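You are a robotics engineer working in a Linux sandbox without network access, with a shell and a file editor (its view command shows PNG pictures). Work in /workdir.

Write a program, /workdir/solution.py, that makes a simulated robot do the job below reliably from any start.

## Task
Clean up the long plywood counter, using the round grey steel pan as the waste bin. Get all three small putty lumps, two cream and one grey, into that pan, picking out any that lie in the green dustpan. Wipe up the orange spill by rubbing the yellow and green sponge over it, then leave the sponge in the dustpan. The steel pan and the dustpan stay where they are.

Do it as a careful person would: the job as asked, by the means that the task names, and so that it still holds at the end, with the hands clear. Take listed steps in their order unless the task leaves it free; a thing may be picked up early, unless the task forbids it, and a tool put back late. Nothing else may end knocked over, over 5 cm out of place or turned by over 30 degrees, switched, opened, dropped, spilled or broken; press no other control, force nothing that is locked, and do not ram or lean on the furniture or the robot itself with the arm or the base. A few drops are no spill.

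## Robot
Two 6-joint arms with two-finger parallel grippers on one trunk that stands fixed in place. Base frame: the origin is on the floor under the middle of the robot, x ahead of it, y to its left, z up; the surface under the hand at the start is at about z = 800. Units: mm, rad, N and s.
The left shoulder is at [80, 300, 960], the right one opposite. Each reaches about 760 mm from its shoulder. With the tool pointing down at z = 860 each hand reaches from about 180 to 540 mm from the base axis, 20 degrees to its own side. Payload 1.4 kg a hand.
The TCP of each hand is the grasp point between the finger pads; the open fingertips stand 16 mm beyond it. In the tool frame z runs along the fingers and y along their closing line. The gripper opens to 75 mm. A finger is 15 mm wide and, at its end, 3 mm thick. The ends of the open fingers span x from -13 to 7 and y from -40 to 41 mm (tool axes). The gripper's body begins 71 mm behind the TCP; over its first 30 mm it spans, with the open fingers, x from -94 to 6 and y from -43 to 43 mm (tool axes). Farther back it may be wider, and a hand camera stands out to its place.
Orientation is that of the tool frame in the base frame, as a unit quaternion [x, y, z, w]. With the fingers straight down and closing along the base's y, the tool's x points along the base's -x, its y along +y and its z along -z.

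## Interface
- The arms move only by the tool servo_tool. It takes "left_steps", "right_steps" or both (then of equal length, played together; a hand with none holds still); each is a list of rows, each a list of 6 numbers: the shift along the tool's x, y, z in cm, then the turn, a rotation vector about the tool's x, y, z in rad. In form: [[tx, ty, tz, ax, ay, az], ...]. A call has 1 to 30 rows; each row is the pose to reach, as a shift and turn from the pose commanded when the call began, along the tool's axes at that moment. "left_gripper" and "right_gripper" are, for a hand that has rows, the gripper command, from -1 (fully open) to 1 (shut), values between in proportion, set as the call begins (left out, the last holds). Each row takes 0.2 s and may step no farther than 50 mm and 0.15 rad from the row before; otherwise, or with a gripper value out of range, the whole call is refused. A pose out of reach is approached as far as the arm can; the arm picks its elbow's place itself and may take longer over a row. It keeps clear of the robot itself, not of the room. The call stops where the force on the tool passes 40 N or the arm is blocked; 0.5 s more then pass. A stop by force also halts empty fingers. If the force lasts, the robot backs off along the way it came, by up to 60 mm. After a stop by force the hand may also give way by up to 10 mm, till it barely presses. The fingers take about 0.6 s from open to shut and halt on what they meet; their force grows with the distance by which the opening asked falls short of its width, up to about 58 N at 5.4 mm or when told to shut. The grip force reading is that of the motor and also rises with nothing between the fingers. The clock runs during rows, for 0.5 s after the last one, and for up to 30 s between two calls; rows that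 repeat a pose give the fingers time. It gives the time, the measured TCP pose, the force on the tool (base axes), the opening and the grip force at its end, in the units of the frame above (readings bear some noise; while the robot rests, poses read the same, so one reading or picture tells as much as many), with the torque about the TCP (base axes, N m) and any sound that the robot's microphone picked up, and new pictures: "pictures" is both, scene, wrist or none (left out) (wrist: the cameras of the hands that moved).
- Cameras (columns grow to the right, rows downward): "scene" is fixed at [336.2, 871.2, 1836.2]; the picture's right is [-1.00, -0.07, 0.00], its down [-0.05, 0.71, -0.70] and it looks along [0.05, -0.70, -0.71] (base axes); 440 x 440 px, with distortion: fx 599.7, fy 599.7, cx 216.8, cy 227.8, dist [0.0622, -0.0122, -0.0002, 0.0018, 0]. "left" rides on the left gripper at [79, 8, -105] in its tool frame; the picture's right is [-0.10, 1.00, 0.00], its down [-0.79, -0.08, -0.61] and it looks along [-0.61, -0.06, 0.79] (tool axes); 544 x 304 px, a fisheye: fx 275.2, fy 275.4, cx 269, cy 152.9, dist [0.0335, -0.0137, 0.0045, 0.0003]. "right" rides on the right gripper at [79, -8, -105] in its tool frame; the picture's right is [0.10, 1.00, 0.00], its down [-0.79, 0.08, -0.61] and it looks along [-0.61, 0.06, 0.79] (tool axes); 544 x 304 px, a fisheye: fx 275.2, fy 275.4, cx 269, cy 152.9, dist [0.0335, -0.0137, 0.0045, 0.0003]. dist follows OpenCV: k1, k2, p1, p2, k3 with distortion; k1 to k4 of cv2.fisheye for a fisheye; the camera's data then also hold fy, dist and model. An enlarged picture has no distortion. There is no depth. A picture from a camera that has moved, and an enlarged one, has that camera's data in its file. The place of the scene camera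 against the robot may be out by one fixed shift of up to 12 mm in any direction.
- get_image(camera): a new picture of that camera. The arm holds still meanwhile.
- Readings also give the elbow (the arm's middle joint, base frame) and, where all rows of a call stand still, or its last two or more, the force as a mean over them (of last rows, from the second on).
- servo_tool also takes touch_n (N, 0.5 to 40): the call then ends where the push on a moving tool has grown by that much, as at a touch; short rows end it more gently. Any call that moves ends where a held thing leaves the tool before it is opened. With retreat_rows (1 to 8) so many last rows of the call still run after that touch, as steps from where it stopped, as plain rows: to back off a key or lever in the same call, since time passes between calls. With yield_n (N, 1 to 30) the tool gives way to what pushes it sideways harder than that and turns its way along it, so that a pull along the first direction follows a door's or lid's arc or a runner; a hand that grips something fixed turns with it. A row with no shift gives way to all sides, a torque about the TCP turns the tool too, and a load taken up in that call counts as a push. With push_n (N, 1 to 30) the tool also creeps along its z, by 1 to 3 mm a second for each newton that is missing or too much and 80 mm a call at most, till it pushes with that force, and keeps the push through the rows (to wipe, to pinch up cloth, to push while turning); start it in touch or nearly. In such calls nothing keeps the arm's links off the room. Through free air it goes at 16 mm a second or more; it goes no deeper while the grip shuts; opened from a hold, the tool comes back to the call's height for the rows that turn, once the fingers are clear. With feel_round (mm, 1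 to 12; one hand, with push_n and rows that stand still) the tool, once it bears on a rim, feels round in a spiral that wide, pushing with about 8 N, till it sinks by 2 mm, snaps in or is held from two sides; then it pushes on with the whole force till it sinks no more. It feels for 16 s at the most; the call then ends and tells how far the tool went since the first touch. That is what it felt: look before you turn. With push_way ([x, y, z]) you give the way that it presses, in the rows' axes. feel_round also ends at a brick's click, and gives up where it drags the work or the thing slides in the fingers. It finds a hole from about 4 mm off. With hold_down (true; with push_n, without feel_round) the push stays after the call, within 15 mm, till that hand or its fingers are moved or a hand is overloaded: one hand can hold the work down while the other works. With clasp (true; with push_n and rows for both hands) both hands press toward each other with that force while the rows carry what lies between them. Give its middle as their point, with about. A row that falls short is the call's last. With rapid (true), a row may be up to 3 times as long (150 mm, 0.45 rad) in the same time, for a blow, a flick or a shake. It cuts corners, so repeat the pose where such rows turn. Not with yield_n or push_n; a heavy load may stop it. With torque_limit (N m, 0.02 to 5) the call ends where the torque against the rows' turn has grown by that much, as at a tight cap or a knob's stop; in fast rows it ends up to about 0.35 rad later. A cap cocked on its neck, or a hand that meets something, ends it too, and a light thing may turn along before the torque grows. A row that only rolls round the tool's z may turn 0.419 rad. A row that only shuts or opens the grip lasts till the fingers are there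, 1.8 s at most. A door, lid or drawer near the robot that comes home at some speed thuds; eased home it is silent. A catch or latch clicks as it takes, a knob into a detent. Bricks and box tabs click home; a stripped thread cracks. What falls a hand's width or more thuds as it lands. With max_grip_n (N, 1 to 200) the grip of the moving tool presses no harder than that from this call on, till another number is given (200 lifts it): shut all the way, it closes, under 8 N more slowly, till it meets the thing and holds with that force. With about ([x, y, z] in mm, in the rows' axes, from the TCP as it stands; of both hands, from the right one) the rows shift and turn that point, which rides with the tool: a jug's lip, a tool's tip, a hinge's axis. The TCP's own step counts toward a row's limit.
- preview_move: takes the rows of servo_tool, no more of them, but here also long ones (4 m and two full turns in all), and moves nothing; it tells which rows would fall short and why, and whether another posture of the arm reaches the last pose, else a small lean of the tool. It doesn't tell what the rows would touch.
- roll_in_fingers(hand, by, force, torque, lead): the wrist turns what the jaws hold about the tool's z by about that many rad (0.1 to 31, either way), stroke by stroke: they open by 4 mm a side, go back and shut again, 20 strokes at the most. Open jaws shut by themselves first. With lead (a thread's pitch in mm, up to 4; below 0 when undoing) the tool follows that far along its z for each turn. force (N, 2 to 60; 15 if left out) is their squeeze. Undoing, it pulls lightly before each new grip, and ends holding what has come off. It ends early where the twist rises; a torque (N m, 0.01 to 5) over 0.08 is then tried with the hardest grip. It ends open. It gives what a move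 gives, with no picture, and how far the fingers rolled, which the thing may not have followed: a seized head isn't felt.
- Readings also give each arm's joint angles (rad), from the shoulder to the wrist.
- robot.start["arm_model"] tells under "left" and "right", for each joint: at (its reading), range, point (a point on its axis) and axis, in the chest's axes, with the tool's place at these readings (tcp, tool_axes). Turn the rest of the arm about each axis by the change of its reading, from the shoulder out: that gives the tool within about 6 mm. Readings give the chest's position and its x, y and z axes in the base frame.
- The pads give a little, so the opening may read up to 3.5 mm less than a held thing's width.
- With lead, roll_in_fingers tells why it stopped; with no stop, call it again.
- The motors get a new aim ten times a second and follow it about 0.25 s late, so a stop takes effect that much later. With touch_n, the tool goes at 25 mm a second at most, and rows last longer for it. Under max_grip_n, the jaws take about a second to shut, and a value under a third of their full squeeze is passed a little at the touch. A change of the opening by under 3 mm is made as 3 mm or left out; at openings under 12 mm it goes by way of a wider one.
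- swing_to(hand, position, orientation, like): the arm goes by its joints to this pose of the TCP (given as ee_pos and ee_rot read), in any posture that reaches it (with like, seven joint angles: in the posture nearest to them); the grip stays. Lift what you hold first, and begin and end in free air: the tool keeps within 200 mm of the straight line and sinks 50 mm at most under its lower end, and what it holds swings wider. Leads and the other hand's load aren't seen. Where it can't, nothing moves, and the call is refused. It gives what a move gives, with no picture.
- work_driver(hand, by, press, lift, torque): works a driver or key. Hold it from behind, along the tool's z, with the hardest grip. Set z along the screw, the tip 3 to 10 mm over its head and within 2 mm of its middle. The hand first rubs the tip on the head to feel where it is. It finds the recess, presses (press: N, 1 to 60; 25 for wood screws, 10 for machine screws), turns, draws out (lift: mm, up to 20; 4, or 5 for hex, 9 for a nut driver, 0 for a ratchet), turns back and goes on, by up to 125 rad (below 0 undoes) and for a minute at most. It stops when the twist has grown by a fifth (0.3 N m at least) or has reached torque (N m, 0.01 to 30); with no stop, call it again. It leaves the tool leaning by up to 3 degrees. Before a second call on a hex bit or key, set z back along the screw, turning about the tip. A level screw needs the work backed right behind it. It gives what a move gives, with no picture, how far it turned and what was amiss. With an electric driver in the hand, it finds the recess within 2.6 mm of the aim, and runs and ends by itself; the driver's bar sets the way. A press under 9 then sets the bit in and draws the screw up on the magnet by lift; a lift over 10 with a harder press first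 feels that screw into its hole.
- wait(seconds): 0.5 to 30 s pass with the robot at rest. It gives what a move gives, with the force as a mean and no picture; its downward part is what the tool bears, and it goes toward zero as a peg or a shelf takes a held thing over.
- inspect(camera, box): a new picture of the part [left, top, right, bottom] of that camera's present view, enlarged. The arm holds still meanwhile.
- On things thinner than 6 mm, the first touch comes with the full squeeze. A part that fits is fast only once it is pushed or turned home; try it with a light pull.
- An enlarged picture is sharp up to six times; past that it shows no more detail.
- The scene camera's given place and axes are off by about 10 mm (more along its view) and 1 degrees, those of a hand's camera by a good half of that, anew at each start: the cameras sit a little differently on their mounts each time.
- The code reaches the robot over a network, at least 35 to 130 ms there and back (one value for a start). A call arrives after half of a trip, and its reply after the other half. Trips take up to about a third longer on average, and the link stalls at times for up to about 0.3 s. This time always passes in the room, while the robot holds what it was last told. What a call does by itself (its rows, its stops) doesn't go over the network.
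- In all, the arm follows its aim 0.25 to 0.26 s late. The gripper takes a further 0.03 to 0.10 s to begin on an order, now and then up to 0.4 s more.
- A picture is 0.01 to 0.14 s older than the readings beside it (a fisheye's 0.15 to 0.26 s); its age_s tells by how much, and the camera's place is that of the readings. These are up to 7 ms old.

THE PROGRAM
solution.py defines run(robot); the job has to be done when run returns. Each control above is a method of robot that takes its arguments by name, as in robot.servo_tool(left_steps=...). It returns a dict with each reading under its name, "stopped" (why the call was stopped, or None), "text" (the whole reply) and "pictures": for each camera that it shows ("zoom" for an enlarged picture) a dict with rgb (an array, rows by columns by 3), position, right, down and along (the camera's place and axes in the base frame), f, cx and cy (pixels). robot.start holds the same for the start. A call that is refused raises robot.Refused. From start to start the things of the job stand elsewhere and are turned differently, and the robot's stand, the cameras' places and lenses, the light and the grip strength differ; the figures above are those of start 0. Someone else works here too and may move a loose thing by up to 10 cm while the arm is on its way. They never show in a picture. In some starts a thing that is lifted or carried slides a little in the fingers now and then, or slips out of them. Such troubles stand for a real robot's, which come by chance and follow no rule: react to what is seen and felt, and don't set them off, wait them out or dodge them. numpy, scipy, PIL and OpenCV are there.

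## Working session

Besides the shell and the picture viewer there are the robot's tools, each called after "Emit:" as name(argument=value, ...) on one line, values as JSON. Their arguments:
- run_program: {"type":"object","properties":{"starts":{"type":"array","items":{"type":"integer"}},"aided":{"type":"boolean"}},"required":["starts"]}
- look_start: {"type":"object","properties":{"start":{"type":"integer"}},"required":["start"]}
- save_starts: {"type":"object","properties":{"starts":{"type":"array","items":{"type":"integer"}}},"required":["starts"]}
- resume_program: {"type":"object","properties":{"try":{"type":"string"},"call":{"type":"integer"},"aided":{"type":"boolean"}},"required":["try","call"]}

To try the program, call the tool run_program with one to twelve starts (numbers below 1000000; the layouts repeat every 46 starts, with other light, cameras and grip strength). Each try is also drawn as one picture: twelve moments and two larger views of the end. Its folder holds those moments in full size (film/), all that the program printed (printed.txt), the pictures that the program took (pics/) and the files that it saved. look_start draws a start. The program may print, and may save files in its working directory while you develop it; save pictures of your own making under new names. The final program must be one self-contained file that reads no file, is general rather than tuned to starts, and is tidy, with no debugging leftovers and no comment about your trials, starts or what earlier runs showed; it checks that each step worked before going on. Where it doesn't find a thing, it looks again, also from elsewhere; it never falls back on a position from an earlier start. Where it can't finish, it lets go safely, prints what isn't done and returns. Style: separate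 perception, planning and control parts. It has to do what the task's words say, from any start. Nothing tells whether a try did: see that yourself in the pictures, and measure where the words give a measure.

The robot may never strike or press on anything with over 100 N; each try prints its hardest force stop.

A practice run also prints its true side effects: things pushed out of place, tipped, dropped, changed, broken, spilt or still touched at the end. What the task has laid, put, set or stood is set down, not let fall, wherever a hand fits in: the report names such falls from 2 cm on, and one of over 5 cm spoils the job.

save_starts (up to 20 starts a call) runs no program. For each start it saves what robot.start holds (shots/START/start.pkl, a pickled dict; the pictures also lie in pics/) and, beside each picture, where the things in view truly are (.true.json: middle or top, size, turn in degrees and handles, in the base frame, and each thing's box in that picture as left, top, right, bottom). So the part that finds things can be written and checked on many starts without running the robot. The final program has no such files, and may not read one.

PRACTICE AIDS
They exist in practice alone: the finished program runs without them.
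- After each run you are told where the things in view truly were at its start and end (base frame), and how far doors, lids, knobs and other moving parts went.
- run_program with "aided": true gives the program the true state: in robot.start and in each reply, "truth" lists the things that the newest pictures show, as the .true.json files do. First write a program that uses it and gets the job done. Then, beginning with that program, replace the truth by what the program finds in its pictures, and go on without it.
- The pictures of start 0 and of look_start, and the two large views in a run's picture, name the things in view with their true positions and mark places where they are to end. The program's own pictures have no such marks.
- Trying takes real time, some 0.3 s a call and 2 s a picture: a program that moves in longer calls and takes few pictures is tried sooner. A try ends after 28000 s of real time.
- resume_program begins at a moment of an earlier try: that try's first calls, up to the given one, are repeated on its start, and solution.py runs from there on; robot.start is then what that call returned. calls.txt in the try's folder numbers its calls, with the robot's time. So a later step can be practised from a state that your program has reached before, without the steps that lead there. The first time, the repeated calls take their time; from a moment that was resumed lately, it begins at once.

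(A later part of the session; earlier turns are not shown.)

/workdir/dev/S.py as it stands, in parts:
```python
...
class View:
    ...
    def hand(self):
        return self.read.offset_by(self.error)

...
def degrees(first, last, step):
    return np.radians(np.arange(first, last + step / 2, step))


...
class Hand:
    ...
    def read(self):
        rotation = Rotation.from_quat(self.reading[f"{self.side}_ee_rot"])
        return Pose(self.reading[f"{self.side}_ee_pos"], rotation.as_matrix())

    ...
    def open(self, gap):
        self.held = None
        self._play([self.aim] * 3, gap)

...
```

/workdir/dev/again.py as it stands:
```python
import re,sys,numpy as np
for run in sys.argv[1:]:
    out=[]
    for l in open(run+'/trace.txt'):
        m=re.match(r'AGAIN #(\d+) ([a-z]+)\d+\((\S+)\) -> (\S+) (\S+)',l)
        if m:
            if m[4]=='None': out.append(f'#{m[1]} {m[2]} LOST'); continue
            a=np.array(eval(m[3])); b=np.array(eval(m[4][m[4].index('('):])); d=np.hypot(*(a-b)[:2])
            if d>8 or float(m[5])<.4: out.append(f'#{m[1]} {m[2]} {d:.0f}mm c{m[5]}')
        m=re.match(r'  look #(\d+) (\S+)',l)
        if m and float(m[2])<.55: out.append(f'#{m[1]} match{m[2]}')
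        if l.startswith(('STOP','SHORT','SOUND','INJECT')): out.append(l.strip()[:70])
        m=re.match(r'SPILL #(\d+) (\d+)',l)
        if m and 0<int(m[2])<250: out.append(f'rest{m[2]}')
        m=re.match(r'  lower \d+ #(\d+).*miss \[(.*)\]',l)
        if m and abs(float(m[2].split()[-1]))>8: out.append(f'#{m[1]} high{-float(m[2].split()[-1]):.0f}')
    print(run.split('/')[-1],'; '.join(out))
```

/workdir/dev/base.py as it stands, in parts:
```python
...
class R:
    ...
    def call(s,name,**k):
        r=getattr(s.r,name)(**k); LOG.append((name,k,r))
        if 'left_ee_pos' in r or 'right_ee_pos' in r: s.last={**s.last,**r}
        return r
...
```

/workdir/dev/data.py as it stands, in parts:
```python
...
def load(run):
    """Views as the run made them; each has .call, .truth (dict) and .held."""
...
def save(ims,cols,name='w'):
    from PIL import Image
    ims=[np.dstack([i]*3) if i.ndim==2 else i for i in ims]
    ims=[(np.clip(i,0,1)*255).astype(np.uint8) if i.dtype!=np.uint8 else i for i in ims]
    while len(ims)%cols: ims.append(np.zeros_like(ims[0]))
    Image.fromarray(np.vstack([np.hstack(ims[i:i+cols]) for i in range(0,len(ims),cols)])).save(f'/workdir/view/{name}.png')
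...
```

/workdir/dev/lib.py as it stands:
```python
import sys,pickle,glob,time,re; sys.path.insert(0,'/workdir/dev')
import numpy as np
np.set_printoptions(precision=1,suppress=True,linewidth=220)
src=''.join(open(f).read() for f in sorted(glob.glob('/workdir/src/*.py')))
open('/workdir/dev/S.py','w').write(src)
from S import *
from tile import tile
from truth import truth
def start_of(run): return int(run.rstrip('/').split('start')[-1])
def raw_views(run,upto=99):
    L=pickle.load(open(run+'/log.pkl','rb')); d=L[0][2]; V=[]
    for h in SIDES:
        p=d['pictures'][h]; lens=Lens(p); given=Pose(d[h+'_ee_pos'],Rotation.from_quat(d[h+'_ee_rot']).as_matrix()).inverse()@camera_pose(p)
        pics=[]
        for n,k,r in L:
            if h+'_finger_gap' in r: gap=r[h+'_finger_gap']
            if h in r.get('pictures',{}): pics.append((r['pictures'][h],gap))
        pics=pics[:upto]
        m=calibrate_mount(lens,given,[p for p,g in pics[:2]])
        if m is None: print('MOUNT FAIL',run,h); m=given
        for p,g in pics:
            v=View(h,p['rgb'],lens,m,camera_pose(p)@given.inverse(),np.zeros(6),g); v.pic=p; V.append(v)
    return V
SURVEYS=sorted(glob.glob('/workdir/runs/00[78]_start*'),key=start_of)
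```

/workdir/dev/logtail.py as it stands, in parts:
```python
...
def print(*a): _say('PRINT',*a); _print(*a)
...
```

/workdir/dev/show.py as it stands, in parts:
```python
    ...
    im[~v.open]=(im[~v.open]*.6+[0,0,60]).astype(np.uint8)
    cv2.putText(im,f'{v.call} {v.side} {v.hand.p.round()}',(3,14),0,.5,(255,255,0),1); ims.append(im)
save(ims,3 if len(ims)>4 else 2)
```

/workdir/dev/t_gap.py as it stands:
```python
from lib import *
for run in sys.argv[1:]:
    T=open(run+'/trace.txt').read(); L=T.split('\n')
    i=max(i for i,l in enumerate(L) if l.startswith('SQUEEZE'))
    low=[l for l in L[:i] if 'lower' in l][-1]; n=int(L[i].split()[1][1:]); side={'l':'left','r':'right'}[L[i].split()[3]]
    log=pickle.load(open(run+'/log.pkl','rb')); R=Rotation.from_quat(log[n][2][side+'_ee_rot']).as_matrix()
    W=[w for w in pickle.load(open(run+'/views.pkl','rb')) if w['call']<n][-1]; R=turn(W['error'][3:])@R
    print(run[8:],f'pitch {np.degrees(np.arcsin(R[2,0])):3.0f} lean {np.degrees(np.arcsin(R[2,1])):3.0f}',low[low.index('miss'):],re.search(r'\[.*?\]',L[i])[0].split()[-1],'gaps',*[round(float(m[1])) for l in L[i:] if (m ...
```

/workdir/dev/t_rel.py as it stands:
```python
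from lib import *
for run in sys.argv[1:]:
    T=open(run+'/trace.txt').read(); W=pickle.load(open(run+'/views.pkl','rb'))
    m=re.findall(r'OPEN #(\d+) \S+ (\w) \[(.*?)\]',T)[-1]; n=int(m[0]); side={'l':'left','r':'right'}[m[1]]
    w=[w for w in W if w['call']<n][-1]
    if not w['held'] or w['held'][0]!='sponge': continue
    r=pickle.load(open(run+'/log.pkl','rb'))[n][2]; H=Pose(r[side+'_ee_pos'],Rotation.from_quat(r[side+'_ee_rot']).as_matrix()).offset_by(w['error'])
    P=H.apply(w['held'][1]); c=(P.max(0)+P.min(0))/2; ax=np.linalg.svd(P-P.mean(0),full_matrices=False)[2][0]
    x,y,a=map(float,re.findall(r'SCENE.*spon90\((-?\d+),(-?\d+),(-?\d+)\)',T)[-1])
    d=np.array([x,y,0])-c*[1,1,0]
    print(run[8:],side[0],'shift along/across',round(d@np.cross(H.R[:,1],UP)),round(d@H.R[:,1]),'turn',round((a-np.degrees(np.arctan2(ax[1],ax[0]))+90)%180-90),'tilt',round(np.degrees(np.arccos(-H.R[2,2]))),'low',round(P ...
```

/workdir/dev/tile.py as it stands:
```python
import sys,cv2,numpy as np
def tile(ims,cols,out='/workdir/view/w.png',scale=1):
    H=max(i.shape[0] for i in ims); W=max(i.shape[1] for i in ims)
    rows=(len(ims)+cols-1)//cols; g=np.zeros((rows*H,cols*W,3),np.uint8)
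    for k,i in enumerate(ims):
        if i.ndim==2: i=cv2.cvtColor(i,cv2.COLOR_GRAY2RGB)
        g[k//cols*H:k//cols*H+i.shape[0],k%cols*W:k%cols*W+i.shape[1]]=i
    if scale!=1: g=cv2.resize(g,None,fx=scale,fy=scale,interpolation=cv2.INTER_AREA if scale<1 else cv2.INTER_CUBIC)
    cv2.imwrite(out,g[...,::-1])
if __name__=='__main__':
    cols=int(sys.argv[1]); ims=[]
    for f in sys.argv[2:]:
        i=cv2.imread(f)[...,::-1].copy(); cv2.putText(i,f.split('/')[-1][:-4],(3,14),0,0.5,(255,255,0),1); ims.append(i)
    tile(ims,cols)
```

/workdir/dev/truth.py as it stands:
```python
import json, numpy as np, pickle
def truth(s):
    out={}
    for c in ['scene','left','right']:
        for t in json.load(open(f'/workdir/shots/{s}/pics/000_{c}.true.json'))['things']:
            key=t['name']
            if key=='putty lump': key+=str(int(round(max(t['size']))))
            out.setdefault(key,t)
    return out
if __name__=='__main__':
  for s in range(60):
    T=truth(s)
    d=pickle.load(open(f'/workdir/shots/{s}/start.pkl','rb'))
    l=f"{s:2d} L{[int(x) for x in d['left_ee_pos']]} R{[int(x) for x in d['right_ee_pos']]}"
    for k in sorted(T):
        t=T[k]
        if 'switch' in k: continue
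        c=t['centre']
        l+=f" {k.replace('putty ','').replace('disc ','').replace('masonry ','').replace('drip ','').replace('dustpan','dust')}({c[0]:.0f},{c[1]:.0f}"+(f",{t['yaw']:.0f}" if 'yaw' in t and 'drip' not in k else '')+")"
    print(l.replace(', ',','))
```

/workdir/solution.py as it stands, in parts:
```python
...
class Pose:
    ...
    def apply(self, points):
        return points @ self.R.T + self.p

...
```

View /workdir/view/w.png

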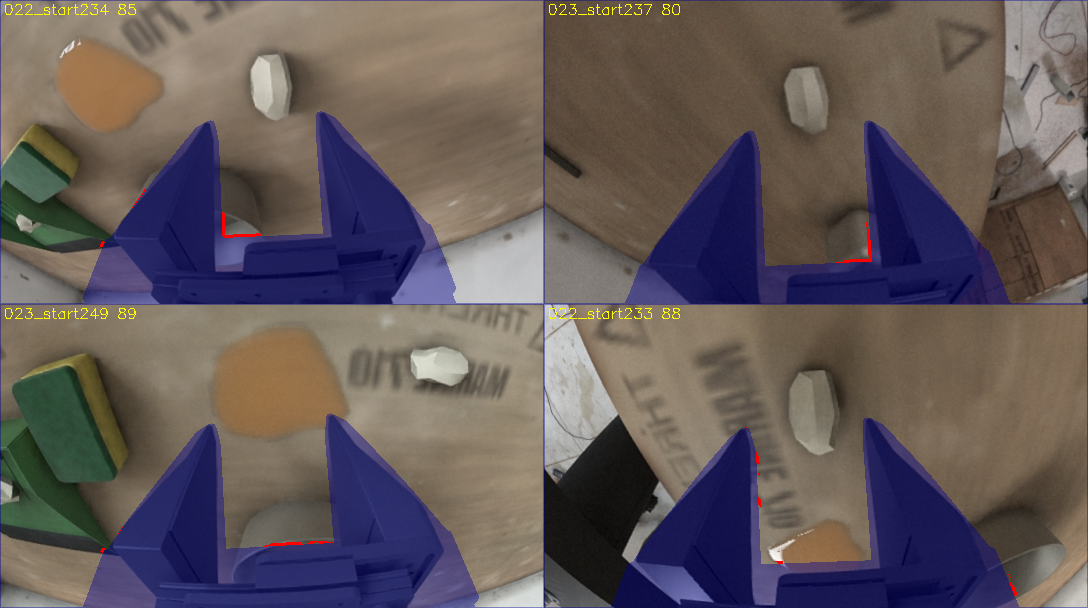

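Emit:
run_program(starts=[295,303,317,308,315,318,314])

```text
start 295: the program ran to its end; ended at 560 s after 270 calls; force stops 0; side effects: none; picture: runs/024_start295/film.png
truly, at the start (base frame, mm): putty lump middle [450.0, -220.0, 818.0], turned -90.0 degrees; drip pan middle [530.0, 135.0, 825.0], turned -149.0 degrees; putty lump middle [335.0, 223.0, 810.0], turned 91.0 degrees; putty lump middle [423.0, 367.0, 807.0], turned -106.0 degrees; sponge middle [370.0, -49.0, 816.0]; dustpan middle [412.0, -220.0, 832.0], turned 0.0 degrees; disc sander switch middle [376.0, 580.0, 871.0], slid to -0.0 (shut 0.0, open 12.0); masonry bit middle [670.0, 249.0, 805.0], turned -82.0 degrees; disc sander middle [373.0, 586.0, 856.0], turned -58.0 degrees
truly, at the end (base frame, mm): putty lump middle [513.0, 140.0, 823.0], turned -109.0 degrees; drip pan middle [530.0, 135.0, 825.0], turned -149.0 degrees; putty lump middle [561.0, 123.0, 814.0], turned -163.0 degrees; sponge middle [464.0, -217.0, 820.0]; dustpan middle [412.0, -220.0, 832.0], turned 0.0 degrees; disc sander switch middle [376.0, 580.0, 871.0], slid to -0.0 (shut 0.0, open 12.0); disc sander middle [373.0, 586.0, 856.0], turned -58.0 degrees; socket box plug middle [130.0, -667.0, 1220.0], turned -180.0 degrees
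truly, parts that move: disc sander switch slides from 0 (shut) to 12 (open) mm: -0 at the start, -0 to -0 on the way, -0 at the end
Done.

start 303: the program ran to its end; ended at 532 s after 260 calls; force stops 0; side effects: none; picture: runs/024_start303/film.png
truly, at the start (base frame, mm): putty lump middle [500.0, -320.0, 818.0], turned -90.0 degrees; drip pan middle [635.0, -52.0, 825.0], turned -78.0 degrees; putty lump middle [497.0, 246.0, 810.0], turned -13.0 degrees; putty lump middle [399.0, 251.0, 807.0], turned -103.0 degrees; sponge middle [420.0, -143.0, 816.0]; dustpan middle [462.0, -320.0, 832.0], turned 0.0 degrees; disc sander switch middle [426.0, 480.0, 871.0], slid to -0.0 (shut 0.0, open 12.0); disc sander middle [423.0, 486.0, 856.0], turned -58.0 degrees; masonry bit middle [720.0, 149.0, 805.0], turned -82.0 degrees; chalk line reel middle [373.0, 745.0, 813.0], turned -80.0 degrees
truly, at the end (base frame, mm): putty lump middle [660.0, -43.0, 818.0], turned 169.0 degrees; drip pan middle [636.0, -52.0, 825.0], turned -78.0 degrees; putty lump middle [631.0, -69.0, 816.0], turned -34.0 degrees; putty lump middle [619.0, -33.0, 811.0], turned -175.0 degrees; sponge middle [502.0, -318.0, 820.0]; dustpan middle [462.0, -320.0, 832.0], turned 0.0 degrees; disc sander switch middle [426.0, 480.0, 871.0], slid to -0.0 (shut 0.0, open 12.0); disc sander middle [423.0, 486.0, 856.0], turned -58.0 degrees; chalk line reel middle [373.0, 745.0, 813.0], turned -80.0 degrees
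truly, parts that move: disc sander switch slides from 0 (shut) to 12 (open) mm: -0 at the start, -0 to -0 on the way, -0 at the end
Done.

start 317: the program ran to its end; ended at 538 s after 262 calls; force stops 0; side effects: none; picture: runs/024_start317/film.png
truly, at the start (base frame, mm): putty lump middle [500.0, -320.0, 818.0], turned -90.0 degrees; drip pan middle [655.0, -29.0, 825.0], turned -132.0 degrees; putty lump middle [344.0, 161.0, 810.0], turned -134.0 degrees; putty lump middle [497.0, 139.0, 807.0], turned -105.0 degrees; sponge middle [477.0, -134.0, 816.0]; dustpan middle [462.0, -320.0, 832.0], turned 0.0 degrees; disc sander switch middle [426.0, 480.0, 871.0], slid to -0.0 (shut 0.0, open 12.0); disc sander middle [423.0, 486.0, 856.0], turned -58.0 degrees; masonry bit middle [720.0, 149.0, 805.0], turned -82.0 degrees
truly, at the end (base frame, mm): putty lump middle [681.0, -24.0, 818.0], turned -129.0 degrees; drip pan middle [655.0, -29.0, 825.0], turned -132.0 degrees; putty lump middle [640.0, -27.0, 814.0], turned 99.0 degrees; putty lump middle [651.0, -70.0, 811.0], turned 11.0 degrees; sponge middle [503.0, -321.0, 820.0]; dustpan middle [462.0, -320.0, 832.0], turned 0.0 degrees; disc sander switch middle [426.0, 480.0, 871.0], slid to -0.0 (shut 0.0, open 12.0); disc sander middle [423.0, 486.0, 856.0], turned -58.0 degrees; chalk line reel middle [373.0, 745.0, 813.0], turned -80.0 degrees
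truly, parts that move: disc sander switch slides from 0 (shut) to 12 (open) mm: -0 at the start, -0 to -0 on the way, -0 at the end
Done.

start 308: the program ran to its end; ended at 522 s after 257 calls; force stops 0; side effects: putty lump was let fall 2 cm into its place; picture: runs/024_start308/film.png
truly, at the start (base frame, mm): putty lump middle [550.0, -270.0, 818.0], turned -90.0 degrees; drip pan middle [702.0, 11.0, 825.0], turned 147.0 degrees; putty lump middle [648.0, 200.0, 810.0], turned 39.0 degrees; putty lump middle [526.0, 230.0, 807.0], turned -48.0 degrees; sponge middle [511.0, -62.0, 816.0]; dustpan middle [512.0, -270.0, 832.0], turned 0.0 degrees; disc sander switch middle [476.0, 530.0, 871.0], slid to -0.0 (shut 0.0, open 12.0); disc sander middle [473.0, 536.0, 856.0], turned -58.0 degrees; masonry bit middle [770.0, 199.0, 805.0], turned -82.0 degrees
truly, at the end (base frame, mm): putty lump middle [700.0, -6.0, 818.0], turned 35.0 degrees; drip pan middle [702.0, 10.0, 825.0], turned 146.0 degrees; putty lump middle [688.0, 32.0, 814.0], turned 38.0 degrees; putty lump middle [728.0, -26.0, 811.0], turned 52.0 degrees; sponge middle [584.0, -297.0, 820.0]; dustpan middle [512.0, -270.0, 832.0], turned 0.0 degrees; disc sander switch middle [476.0, 530.0, 871.0], slid to -0.0 (shut 0.0, open 12.0); disc sander middle [473.0, 536.0, 856.0], turned -58.0 degrees
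truly, parts that move: disc sander switch slides from 0 (shut) to 12 (open) mm: -0 at the start, -0 to -0 on the way, -0 at the end
Done.

start 315: the program ran to its end; ended at 1430 s after 614 calls; force stops 0; side effects: sponge on the floor; picture: runs/024_start315/film.png
truly, at the start (base frame, mm): putty lump middle [550.0, -270.0, 818.0], turned -90.0 degrees; drip pan middle [645.0, 25.0, 825.0], turned -130.0 degrees; putty lump middle [549.0, 301.0, 810.0], turned -122.0 degrees; putty lump middle [394.0, 202.0, 807.0], turned -112.0 degrees; sponge middle [473.0, -49.0, 816.0]; dustpan middle [512.0, -270.0, 832.0], turned 0.0 degrees; disc sander switch middle [476.0, 530.0, 871.0], slid to -0.0 (shut 0.0, open 12.0); disc sander middle [473.0, 536.0, 856.0], turned -58.0 degrees; masonry bit middle [770.0, 199.0, 805.0], turned -82.0 degrees
truly, at the end (base frame, mm): putty lump middle [667.0, 37.0, 822.0], turned -169.0 degrees; drip pan middle [645.0, 25.0, 825.0], turned -130.0 degrees; putty lump middle [631.0, 14.0, 814.0], turned 137.0 degrees; putty lump middle [674.0, 12.0, 811.0], turned 28.0 degrees; sponge middle [213.0, -612.0, 16.0]; dustpan middle [512.0, -270.0, 832.0], turned 0.0 degrees; disc sander switch middle [476.0, 530.0, 871.0], slid to -0.0 (shut 0.0, open 12.0); disc sander middle [473.0, 536.0, 856.0], turned -58.0 degrees
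truly, parts that move: disc sander switch slides from 0 (shut) to 12 (open) mm: -0 at the start, -0 to -0 on the way, -0 at the end
Not done: sponge into the dustpan

start 318: the program ran to its end; ended at 539 s after 260 calls; force stops 0; side effects: putty lump was let fall 2 cm into its place; picture: runs/024_start318/film.png
truly, at the start (base frame, mm): putty lump middle [550.0, -320.0, 818.0], turned -90.0 degrees; drip pan middle [657.0, -50.0, 825.0], turned 46.0 degrees; putty lump middle [408.0, 140.0, 810.0], turned -162.0 degrees; putty lump middle [516.0, 180.0, 807.0], turned 173.0 degrees; sponge middle [404.0, -122.0, 816.0]; dustpan middle [512.0, -320.0, 832.0], turned 0.0 degrees; disc sander switch middle [476.0, 480.0, 871.0], slid to -0.0 (shut 0.0, open 12.0); disc sander middle [473.0, 486.0, 856.0], turned -58.0 degrees; masonry bit middle [770.0, 149.0, 805.0], turned -82.0 degrees; chalk line reel middle [423.0, 745.0, 813.0], turned -80.0 degrees
truly, at the end (base frame, mm): putty lump middle [682.0, -49.0, 818.0], turned -172.0 degrees; drip pan middle [658.0, -50.0, 825.0], turned 46.0 degrees; putty lump middle [627.0, -44.0, 814.0], turned -134.0 degrees; putty lump middle [673.0, -81.0, 811.0], turned 162.0 degrees; sponge middle [556.0, -321.0, 820.0]; dustpan middle [512.0, -320.0, 832.0], turned 0.0 degrees; disc sander switch middle [476.0, 480.0, 871.0], slid to -0.0 (shut 0.0, open 12.0); disc sander middle [473.0, 486.0, 856.0], turned -58.0 degrees; chalk line reel middle [423.0, 745.0, 813.0], turned -80.0 degrees
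truly, parts that move: disc sander switch slides from 0 (shut) to 12 (open) mm: -0 at the start, -0 to -0 on the way, -0 at the end
Done.

start 314: the program ran to its end; ended at 532 s after 261 calls; force stops 0; side effects: none; picture: runs/024_start314/film.png
truly, at the start (base frame, mm): putty lump middle [500.0, -270.0, 818.0], turned -90.0 degrees; drip pan middle [601.0, 62.0, 825.0], turned -65.0 degrees; putty lump middle [452.0, 175.0, 810.0], turned 149.0 degrees; putty lump middle [465.0, 257.0, 807.0], turned 67.0 degrees; sponge middle [377.0, -59.0, 816.0]; dustpan middle [462.0, -270.0, 832.0], turned 0.0 degrees; disc sander switch middle [426.0, 530.0, 871.0], slid to -0.0 (shut 0.0, open 12.0); disc sander middle [423.0, 536.0, 856.0], turned -58.0 degrees; masonry bit middle [720.0, 199.0, 805.0], turned -82.0 degrees
truly, at the end (base frame, mm): putty lump middle [587.0, 49.0, 818.0], turned 37.0 degrees; drip pan middle [601.0, 62.0, 825.0], turned -65.0 degrees; putty lump middle [603.0, 91.0, 814.0], turned 157.0 degrees; putty lump middle [637.0, 40.0, 811.0], turned 52.0 degrees; sponge middle [507.0, -268.0, 820.0]; dustpan middle [462.0, -270.0, 832.0], turned 0.0 degrees; disc sander switch middle [426.0, 530.0, 871.0], slid to -0.0 (shut 0.0, open 12.0); disc sander middle [423.0, 536.0, 856.0], turned -58.0 degrees
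truly, parts that move: disc sander switch slides from 0 (shut) to 12 (open) mm: -0 at the start, -0 to -0 on the way, -0 at the end
Done.
```

```bash
cd /workdir/dev; python3 again.py ../runs/024_*; grep -h MEM ../runs/024_*/trace.txt | tr '\n' ' '; python3 t_gap.py ../runs/024_* | cut -c1-170; python3 t_rel.py ../runs/024_start{295,303,317,308,318,314}; awk '/AGAIN.*dust/,0' ../runs/024_start315/trace.txt | head -24 | cut -c1-170; cat > t_x.py <<'E'
from data import *
run='../runs/024_start315'
V=load(run); T=open(run+'/trace.txt').read()
n=int(re.findall(r'OPEN #(\d+)',T)[-1]); L=pickle.load(open(run+'/log.pkl','rb'))
for i in range(n-3,n+3): r=L[i][2]; print(i,r['t'],r.get('right_ee_pos'),r.get('right_contact_force'),r.get('right_moment'),r.get('right_finger_gap'),r.get('right_gripper_force'),np.degrees(Rotation.from_quat(r['right_ee_rot']).as_euler('xyz')),{k:v for k,v in L[i][1].items() if 'steps' not in k})
print(L[n][2]['text'][:900])
i=max(i for i,v in enumerate(V) if v.call<n); ims=[]
for v in [V[i-1],V[i],V[i+1],V[i+4],V[i+6],V[i+7]]:
    im=v.rgb.copy(); cv2.putText(im,f'{v.call} {v.side} {v.hand.p.round()}',(3,14),0,.5,(255,255,0),1); ims.append(im)
save(ims,2)
E
python3 t_x.py
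```

```text
024_start295 
024_start303 #99 match0.18
024_start308 
024_start314 #126 match0.50
024_start315 #47 grey 1mm c0.34; #215 dust 16mm c0.76
024_start317 
024_start318 #63 match0.04; #78 match0.36; #78 crea 17mm c0.90; #81 match0.26; #85 match0.30; #88 high10; #159 match0.48
MEM 290 100.754174973 MEM 291 105.448333798 MEM 289 104.223048878 MEM 286 115.12433872 MEM 833 367.821244469 MEM 286 106.107582946 MEM 290 110.616980958 024_start295 pitch -26 lean  -4 miss [-0.7 -1.5 -0.5] 826.9] gaps 34 31 31 31 31 31 31 31 31 31 31 31 | lagz -13 -13 -13 -13 -13
024_start303 pitch -25 lean  -4 miss [-0.8 -0.4 -0.8] 827.1] gaps 36 33 33 33 33 33 33 33 33 | lagz -10 -11 -10 -10 -10
024_start308 pitch -25 lean   0 miss [ 0.7 -0.4 -0.5] 825.8] gaps 36 33 33 33 33 33 33 33 33 | lagz -11 -11 -10 -11 -11
024_start314 pitch -20 lean   0 miss [ 0.6 -0.1  0.7] 822.7] gaps 39 36 36 36 36 36 36 36 36 | lagz -10 -10 -9 -10 -10
024_start315 pitch -25 lean   4 miss [1.4 0.5 0.9] 828.4] gaps 34 32 32 32 32 32 32 32 32 | lagz -10 -9 -10 -10 -10
024_start317 pitch -20 lean  -4 miss [1.3 0.8 1.6] 824.9] gaps 36 34 34 34 34 34 34 34 34 | lagz -11 -11 -10 -10 -10
024_start318 pitch -20 lean  -0 miss [-0.4 -0.7 -1.1] ] gaps 36 34 34 34 34 34 34 34 34 | lagz -10 -10 -9 -10 -10
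024_start295 r shift along/across 2 4 turn -1 tilt 26 low -3
024_start303 r shift along/across 1 2 turn 0 tilt 26 low -4
024_start317 r shift along/across 4 -1 turn 1 tilt 20 low -3
024_start308 r shift along/across -16 -28 turn 52 tilt 25 low 1
024_start318 r shift along/across 5 2 turn 1 tilt 20 low -5
024_start314 r shift along/across 3 1 turn 1 tilt 20 low -1
AGAIN #215 dust219(552,-269,1) -> dust219(552,-285,-1) 0.76
travel #216 t455 r [ 541.5 -308.6  925. ] lag [ 1.6 -0.9 -1.4] gap 31.6 err [-3.2 -0.9  0.9] [ 1.6  2.9 -1.8]
  look #218 0.75 [-3.   0.1  0.6] [ 1.6  2.8 -1.7]
AGAIN #218 dust219(552,-285,-1) -> dust219(552,-287,-2) 0.75
travel #219 t458 r [ 542.1 -310.6  922.6] lag [ 1.4 -0.1 -2.8] gap 31.6 err [-3.1 -0.7  1. ] [ 1.6  2.9 -1.8]
  look #221 0.76 [-3.3  0.5  0.4] [ 1.6  2.8 -1.7]
  settle 3 #224 t463 r [ 545.9 -306.6  899.3] lag [0.5 2.  5.4] gap 31.6 miss [-0.8 -0.   1.5]
  settle 2 #226 t466 r [ 546.4 -299.3  869.7] lag [ 0.2  1.5 -1. ] gap 31.6 miss [ 1.3 -0.7  0.7]
  lower 5 #231 t472 r [ 551.8 -292.8  833.3] lag [-3.4  1.8 -4.8] gap 31.8 miss [-0.8  1.  -0.9]
OPEN #232 t474 r [ 551.8 -292.7  833.4] lag [-3.4  1.7 -4.9] gap 74.6
follow #233 t477 r [ 540.7 -311.5  922.4] lag [ 1.7 -1.7  8.8] gap 74.6 miss [ 1.7 -1.7  8.8]
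travel #234 t482 r [ 272.6 -378.6  999.5] lag [-2.6 -1.4  0.5] gap 74.6 err [3.  4.3 2.1] [ 1.8  1.2 -2.4]
travel #235 t483 l [ 271.2  329.7 1000.5] lag [-1.2  0.3 -0.5] gap 3.9 err [-0.1 -0.7  2.6] [-1.6 -2.1  2.6]
  look #237 0.90 [ 0.5 -0.8  2.2] [-1.5 -2.4  2.9]
travel #238 t488 l [458.4 359.7 992.6] lag [ 1.6  0.3 -2.6] gap 3.9 err [-2.5  2.2  5.7] [-1.8 -2.2  2. ]
  look #240 0.87 [-3.3  1.   6.3] [-1.6 -2.1  2.2]
travel #241 t494 l [475.7 258.3 991.7] lag [ 2.  -1.4 -2.5] gap 3.9 err [-3.2 -0.1  3.6] [-1.9 -1.5  2.4]
  look #243 0.91 [-3.5  0.1  3.4] [-2.3 -1.7  2.5]
travel #244 t500 l [460.4 121.2 984.9] lag [-0.4 -1.2  5.1] gap 3.9 err [-3.3 -0.3  4.9] [-2.7 -1.   1.9]
  look #246 0.81 [-2.4  0.8  5. ] [-2.9 -0.7  1.9]
travel #247 t507 l [403.3 145.3 995.3] lag [-1.2  0.6  3.8] gap 3.9 err [-1.6 -0.1  4.8] [-2.4 -1.5  2.5]
  look #249 0.89 [-2.4 -0.5  4.8] [-2.4 -1.4  2.3]
travel #250 t513 l [275.4 128.8 997.5] lag [-3.  -0.4  1.8] gap 3.9 err [-1.9 -3.4  2.9] [-2.5 -0.7  2.6]
  look #252 0.87 [-1.7 -4.   1.8] [-2.4 -0.9  2.8]
229 469.5 [552.1, -294.2, 846.9] [-5.8, 1.1, -0.8] [0.08, -0.05, -0.01] 31.6 10.0 [ 179.    24.6 -118.6] {}
230 471.0 [556.1, -293.9, 839.0] [6.0, -1.0, 1.5] [0.02, 0.06, 0.04] 31.6 10.1 [ 179.5   25.  -118.6] {}
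231 472.2 [555.1, -293.3, 832.9] [0.8, -1.7, 1.3] [0.04, 0.02, 0.0] 31.8 10.3 [ 179.6   24.9 -118.6] {}
232 473.6 [555.1, -293.2, 833.0] [0.4, -0.9, 1.3] [0.07, -0.03, 0.04] 74.6 0.0 [ 179.5   25.  -118.5] {'right_gripper': -1.0}
233 476.9 [544.0, -312.0, 922.0] [5.7, 1.2, -0.6] [-0.07, -0.02, -0.06] 74.6 0.0 [ 178.5   24.2 -119.3] {}
234 481.7 [269.6, -382.9, 997.4] [3.2, -0.7, 1.6] [0.05, 0.01, 0.03] 74.6 0.1 [-178.4    1.4 -177.1] {}
t: 473.6
left_ee_pos: [270.3, 378.0, 996.3]
left_ee_rot: [0.02, 0.999, 0.007, -0.025]
left_contact_force: [0.1, -0.7, 0.7]
left_mean force: [0.5, -0.15, 0.01]
left_moment: [-0.03, 0.04, 0.0]
left_finger_gap: 3.9
left_gripper_force: 0.1
left_joint angles: [-0.272, 0.014, 0.0, 1.756, 1.415, 1.6, -0.312]
left_elbow: [83.0, 306.0, 1224.0]
right_ee_pos: [555.1, -293.2, 833.0]
right_ee_rot: [-0.5, 0.839, 0.114, 0.184]
right_contact_force: [0.4, -0.9, 1.3]
right_mean force: [-0.02, -0.63, 1.03]
right_moment: [0.07, -0.03, 0.04]
right_finger_gap: 74.6
right_gripper_force: 0.0
right_joint angles: [-0.042, 0.869, 0.0, 1.162, 0.915, 1.178, -1.079]
right_elbow: [280.9, -308.9, 1130.0]
right joints allow a turn about the tool's z of: [3.142, -0.873]
chest position: [0.1, -0.1, 959.9]
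chest axes: [[1.0, 0.0, 0.0], [0.0, 1.0, 0.0], [0.0, 0.0, 1.0]]
```

View /workdir/view/w.png

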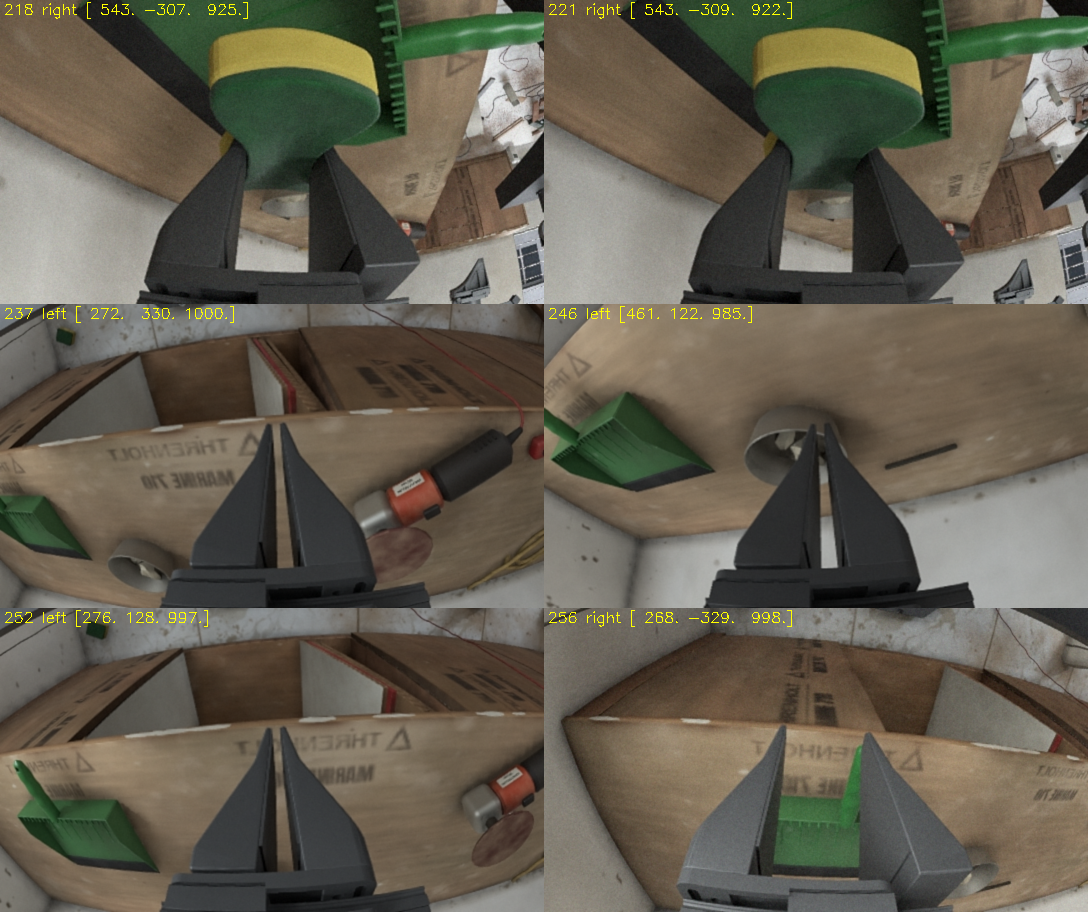

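```bash
cd /workdir; sed -n '228,238p' runs/024_start315/calls.txt | cut -c1-200; cat > dev/t_x.py <<'E'
from lib import *
for run in sys.argv[1:]:
    T=open(run+'/trace.txt').read(); n=int(re.findall(r'OPEN #(\d+)',T)[-1]); L=pickle.load(open(run+'/log.pkl','rb')); r=L[n][2]
    print(run[12:],np.degrees(Rotation.from_quat(r['right_ee_rot']).as_euler('xyz')).round(),'dt',round(r['t']-L[n-1][2]['t'],1),'F',L[n-1][2]['right_contact_force'][2],L[n+1][2]['right_contact_force'][2],'gap',L[n-1][2]['right_finger_gap'],end=' | ')
    if '315' in run: pickle.dump([L[i][1] for i in (n,n+1,n+2)],open('/tmp/calls315.pkl','wb'))
E
cd dev; python3 t_x.py ../runs/02[1234]_*; cd ..; python3 - <<'E'
import pickle,numpy as np
a,b,c=pickle.load(open('/tmp/calls315.pkl','rb')); print(); print(a, len(b['right_steps']), len(c['right_steps']))
src='''import numpy as np, pickle
from scipy.spatial.transform import Rotation as Ro
A=%r
B=%r
C=%r
def rel(a,b):
    Ra,Rb=Ro.from_rotvec(a[3:]),Ro.from_rotvec(b[3:]); return list(map(float,np.r_[Ra.inv().apply(np.subtract(b[:3],a[:3])),(Ra.inv()*Rb).as_rotvec()]))
def run(robot):
    P=[]
    def snap(tag):
        r=robot.wait(seconds=0.5); p=robot.get_image(camera='right')['pictures']['right']['rgb']
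        z=robot.inspect(camera='scene',box=[120,50,250,180])['pictures']['zoom']['rgb']
        P.append((tag,p,z)); print(tag,r['right_ee_pos'],r['right_finger_gap'],r['right_contact_force'])
    snap('before'); robot.servo_tool(**A); snap('open')
    last=[0]*6; R=B['right_steps']
    for i,j in ((0,4),(4,7),(7,len(R))):
        robot.servo_tool(right_steps=[rel(last,r) for r in R[i:j]]); last=R[j-1]; snap('up%%d'%%j)
    last=[0]*6; R=C['right_steps']
    robot.servo_tool(right_steps=R[:8]); snap('away')
    pickle.dump(P,open('snaps.pkl','wb'))
'''%(a,b,c)
open('solution.py','w').write(src)
E
```

```text
228 468.2 s servo_tool
229 469.5 s servo_tool
230 471.0 s servo_tool
231 472.2 s servo_tool
232 473.6 s servo_tool
233 476.9 s servo_tool
234 481.7 s servo_tool
235 483.2 s servo_tool
236 484.3 s wait
237 484.4 s get_image
238 487.8 s servo_tool
start255 [-179.   30. -115.] dt 1.4 F 1.9 -1.8 gap 32.4 | start230 [ 177.   20. -152.] dt 1.8 F 2.7 -3.7 gap 32.4 | start231 [ 177.   20. -177.] dt 1.5 F 1.9 -4.0 gap 33.6 | start232 [-177.   21.  -91.] dt 2.0 F 3.7 -1.9 gap 32.8 | start233 [180.  14. 136.] dt 1.5 F 3.0 -1.9 gap 36.0 | start234 [-177.   23.  122.] dt 1.6 F 3.8 -1.6 gap 27.6 | start236 [-180.   12.  180.] dt 1.6 F 2.4 -1.8 gap 34.1 | start237 [-179.   17.  179.] dt 1.8 F 3.2 -1.2 gap 28.5 | start249 [-169.   26.  129.] dt 1.8 F 3.9 -1.7 gap 3.4 | start257 [-173.   24.  118.] dt 1.3 F 3.8 -2.1 gap 27.6 | start266 [ 179.   23. -177.] dt 1.3 F 2.0 -2.6 gap 35.2 | start295 [-175.   24.  -84.] dt 1.5 F 3.1 -3.4 gap 31.3 | start303 [-178.   23.  104.] dt 1.5 F 3.6 -1.3 gap 32.8 | start308 [-180.   27. -121.] dt 2.1 F 3.7 -2.9 gap 33.0 | start314 [ 179.   19. -178.] dt 1.5 F 2.0 -2.6 gap 36.3 | start315 [ 180.   25. -119.] dt 1.4 F 1.3 -0.6 gap 31.8 | start317 [-174.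   17.  137.] dt 1.4 F 3.5 -3.1 gap 33.1 | start318 [-176.   20. -178.] dt 1.4 F 1.9 -2.5 gap 33.8 | 
{'right_gripper': -1.0, 'right_steps': [[5.684341886080802e-15, 1.1368683772161604e-14, -1.1368683772161604e-14, 3.0204570424362054e-17, -5.063735283463295e-17, 3.2092384305570925e-17], [5.684341886080802e-15, 1.1368683772161604e-14, -1.1368683772161604e-14, 3.0204570424362054e-17, -5.063735283463295e-17, 3.2092384305570925e-17], [5.684341886080802e-15, 1.1368683772161604e-14, -1.1368683772161604e-14, 3.0204570424362054e-17, -5.063735283463295e-17, 3.2092384305570925e-17]]} 13 21
```

Emit:
resume_program(try="024_start315", call=231, aided=true)

```text
start 315: the program ran to its end; ended at 489 s after 23 calls; force stops 0; side effects: none; picture: runs/025_start315/film.png
truly, at the start (base frame, mm): putty lump middle [550.0, -270.0, 818.0], turned -90.0 degrees; drip pan middle [645.0, 25.0, 825.0], turned -130.0 degrees; putty lump middle [549.0, 301.0, 810.0], turned -122.0 degrees; putty lump middle [394.0, 202.0, 807.0], turned -112.0 degrees; sponge middle [473.0, -49.0, 816.0]; dustpan middle [512.0, -270.0, 832.0], turned 0.0 degrees; disc sander switch middle [476.0, 530.0, 871.0], slid to -0.0 (shut 0.0, open 12.0); disc sander middle [473.0, 536.0, 856.0], turned -58.0 degrees; masonry bit middle [770.0, 199.0, 805.0], turned -82.0 degrees
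truly, at the end (base frame, mm): putty lump middle [667.0, 37.0, 822.0], turned -169.0 degrees; drip pan middle [645.0, 25.0, 825.0], turned -130.0 degrees; putty lump middle [631.0, 14.0, 814.0], turned 137.0 degrees; putty lump middle [674.0, 12.0, 811.0], turned 28.0 degrees; sponge middle [552.0, -292.0, 820.0]; dustpan middle [512.0, -270.0, 832.0], turned 0.0 degrees; disc sander switch middle [476.0, 530.0, 871.0], slid to -0.0 (shut 0.0, open 12.0); disc sander middle [473.0, 536.0, 856.0], turned -58.0 degrees
truly, parts that move: disc sander switch slides from 0 (shut) to 12 (open) mm: -0 at the start, -0 to -0 on the way, -0 at the end
before [555.2, -293.2, 833.1] 31.8 [1.8, -0.7, 0.9]
open [555.1, -293.1, 833.0] 74.6 [0.0, 0.4, 0.1]
up4 [548.9, -294.0, 840.9] 74.6 [-0.3, 0.4, -1.8]
up7 [547.9, -301.8, 874.6] 74.6 [0.6, -0.5, -1.6]
up13 [543.7, -313.5, 922.4] 74.6 [-1.6, 1.3, -2.5]
away [469.1, -348.9, 963.1] 74.6 [5.7, -0.9, 1.7]
```

```bash
cd /workdir/dev; cat > snaps.py <<'E'
from data import *
P=pickle.load(open(sys.argv[1]+'/snaps.pkl','rb')); ims=[]
for t,p,z in P:
    im=np.hstack([p[:,120:424],cv2.resize(z,(304,304),interpolation=cv2.INTER_AREA)]).copy(); cv2.putText(im,t,(3,14),0,.5,(255,255,0),1); ims.append(im)
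save(ims,2)
E
python3 snaps.py ../runs/025_start315
```

```text
(no output)
```

View /workdir/view/w.png

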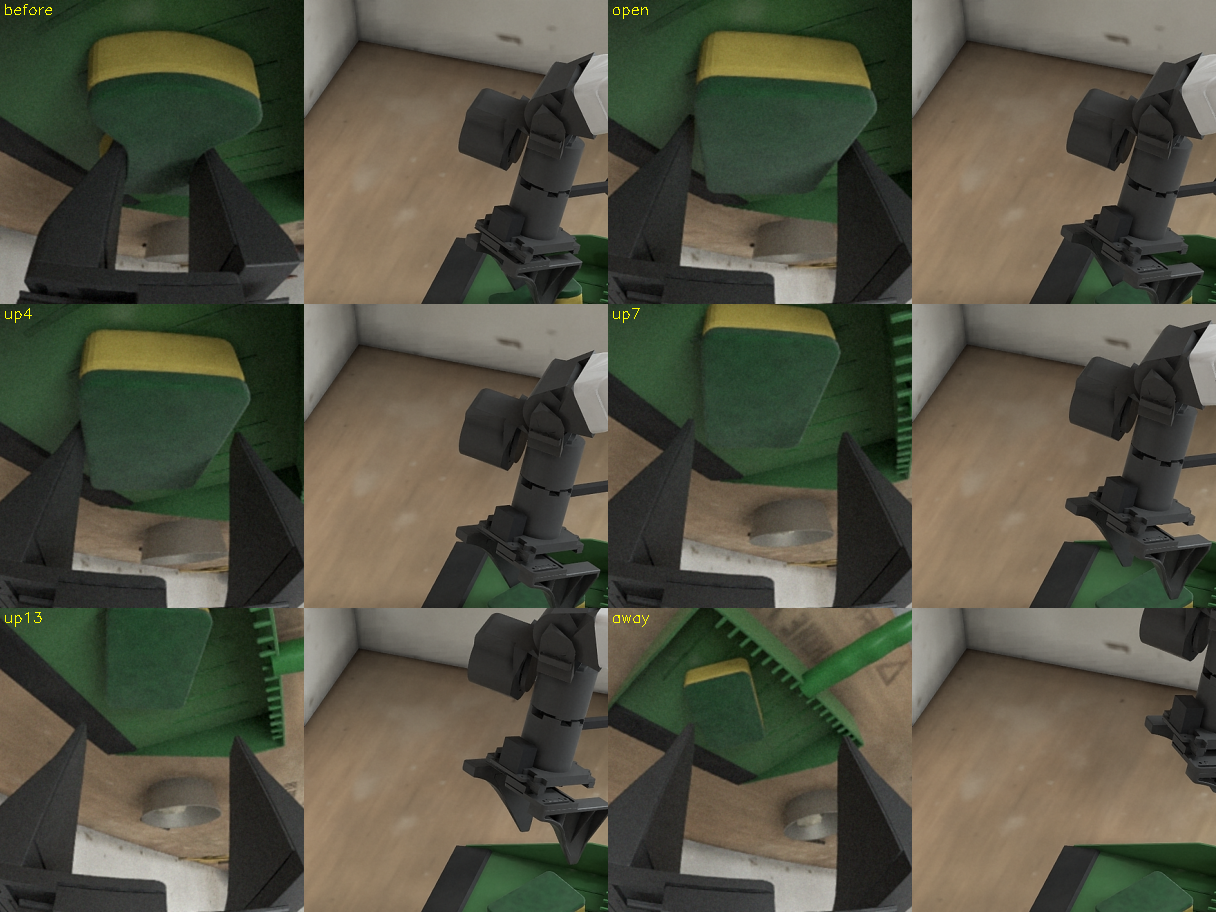

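```bash
cd /workdir; cp solution.py dev/probe0.py; python3 - <<'E'
s=open('dev/probe0.py').read(); s=s[:s.index("    snap('before')")]
s+='''    robot.servo_tool(**A); robot.servo_tool(**B); snap('up')
    robot.servo_tool(**C); snap('away')
    pickle.dump(P,open('snaps.pkl','wb'))
'''
open('solution.py','w').write(s)
E
```

```text
(no output)
```

Emit:
resume_program(try="024_start315", call=231, aided=true)

```text
start 315: the program ran to its end; ended at 485 s after 9 calls; force stops 0; side effects: none; picture: runs/026_start315/film.png
truly, at the start (base frame, mm): putty lump middle [550.0, -270.0, 818.0], turned -90.0 degrees; drip pan middle [645.0, 25.0, 825.0], turned -130.0 degrees; putty lump middle [549.0, 301.0, 810.0], turned -122.0 degrees; putty lump middle [394.0, 202.0, 807.0], turned -112.0 degrees; sponge middle [473.0, -49.0, 816.0]; dustpan middle [512.0, -270.0, 832.0], turned 0.0 degrees; disc sander switch middle [476.0, 530.0, 871.0], slid to -0.0 (shut 0.0, open 12.0); disc sander middle [473.0, 536.0, 856.0], turned -58.0 degrees; masonry bit middle [770.0, 199.0, 805.0], turned -82.0 degrees
truly, at the end (base frame, mm): putty lump middle [667.0, 37.0, 822.0], turned -169.0 degrees; drip pan middle [645.0, 25.0, 825.0], turned -130.0 degrees; putty lump middle [631.0, 14.0, 814.0], turned 137.0 degrees; putty lump middle [674.0, 12.0, 811.0], turned 28.0 degrees; sponge middle [517.0, -338.0, 820.0]; dustpan middle [512.0, -270.0, 832.0], turned 0.0 degrees; disc sander switch middle [476.0, 530.0, 871.0], slid to -0.0 (shut 0.0, open 12.0); disc sander middle [473.0, 536.0, 856.0], turned -58.0 degrees
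truly, parts that move: disc sander switch slides from 0 (shut) to 12 (open) mm: -0 at the start, -0 to -0 on the way, -0 at the end
up [543.9, -312.1, 923.3] 74.6 [-2.4, 0.8, -2.7]
away [269.8, -383.1, 997.2] 74.6 [2.0, -0.7, 1.0]
```

```bash
cd /workdir/dev; python3 snaps.py ../runs/026_start315; cat ../runs/026_start315/calls.txt | tail -9
```

```text
232 473.6 s servo_tool
233 476.9 s servo_tool
234 478.0 s wait
235 478.1 s get_image
236 478.3 s inspect
237 483.1 s servo_tool
238 484.2 s wait
239 484.4 s get_image
240 484.5 s inspect
```

View /workdir/view/w.png

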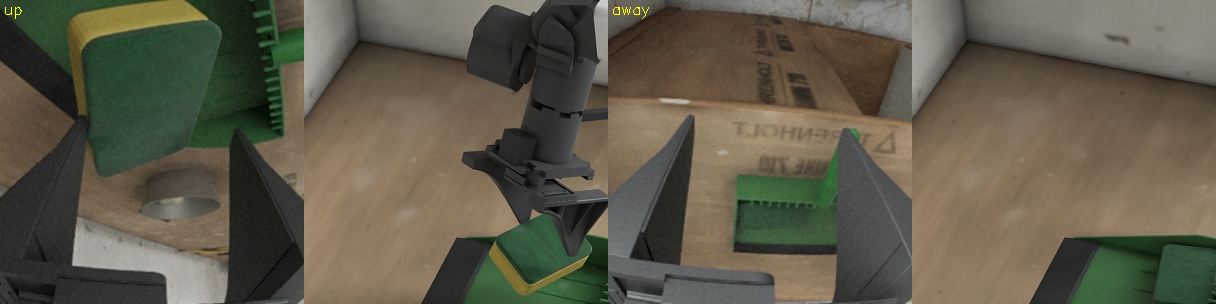

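```bash
cd /workdir; python3 - <<'E'
s=open('dev/probe0.py').read(); s=s[:s.index("    snap('before')")]
s+='''    def quick(tag):
        r=robot.get_image(camera='right'); p=r['pictures']['right']['rgb']; P.append((tag,p,p[:,120:424])); print(tag,r.get('t'),[ (t['centre'],t.get('size')) for t in r.get('truth',[]) if t['name']=='sponge'])
    robot.servo_tool(**A); quick('0.1')
    for t in ('0.8','1.5','2.2'):
        robot.wait(seconds=0.5); quick(t)
    robot.servo_tool(**B); snap('up')
    robot.servo_tool(**C); snap('away')
    pickle.dump(P,open('snaps.pkl','wb'))
'''
open('solution.py','w').write(s)
E
```

```text
(no output)
```

Emit:
resume_program(try="024_start315", call=231, aided=true)

```text
start 315: the program ran to its end; ended at 489 s after 16 calls; force stops 0; side effects: none; picture: runs/027_start315/film.png
truly, at the start (base frame, mm): putty lump middle [550.0, -270.0, 818.0], turned -90.0 degrees; drip pan middle [645.0, 25.0, 825.0], turned -130.0 degrees; putty lump middle [549.0, 301.0, 810.0], turned -122.0 degrees; putty lump middle [394.0, 202.0, 807.0], turned -112.0 degrees; sponge middle [473.0, -49.0, 816.0]; dustpan middle [512.0, -270.0, 832.0], turned 0.0 degrees; disc sander switch middle [476.0, 530.0, 871.0], slid to -0.0 (shut 0.0, open 12.0); disc sander middle [473.0, 536.0, 856.0], turned -58.0 degrees; masonry bit middle [770.0, 199.0, 805.0], turned -82.0 degrees
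truly, at the end (base frame, mm): putty lump middle [667.0, 37.0, 822.0], turned -169.0 degrees; drip pan middle [645.0, 25.0, 825.0], turned -130.0 degrees; putty lump middle [631.0, 14.0, 814.0], turned 137.0 degrees; putty lump middle [674.0, 12.0, 811.0], turned 28.0 degrees; sponge middle [552.0, -292.0, 820.0]; dustpan middle [512.0, -270.0, 832.0], turned 0.0 degrees; disc sander switch middle [476.0, 530.0, 871.0], slid to -0.0 (shut 0.0, open 12.0); disc sander middle [473.0, 536.0, 856.0], turned -58.0 degrees
truly, parts that move: disc sander switch slides from 0 (shut) to 12 (open) mm: -0 at the start, -0 to -0 on the way, -0 at the end
0.1 None [([553.0, -293.0, 820.0], None)]
0.8 None [([553.0, -293.0, 820.0], None)]
1.5 None [([553.0, -293.0, 820.0], None)]
2.2 None [([553.0, -293.0, 820.0], None)]
up [544.8, -312.0, 923.6] 74.6 [-3.3, 0.6, -0.9]
away [269.2, -382.8, 997.1] 74.6 [2.8, 0.3, 2.3]
```

```bash
cd /workdir/dev; sed -i 's/^save(ims,2)/save([im[:,:304] for im in ims],4)/' snaps.py; python3 snaps.py $(ls -d ../runs/* | tail -1)
```

```text
(no output)
```

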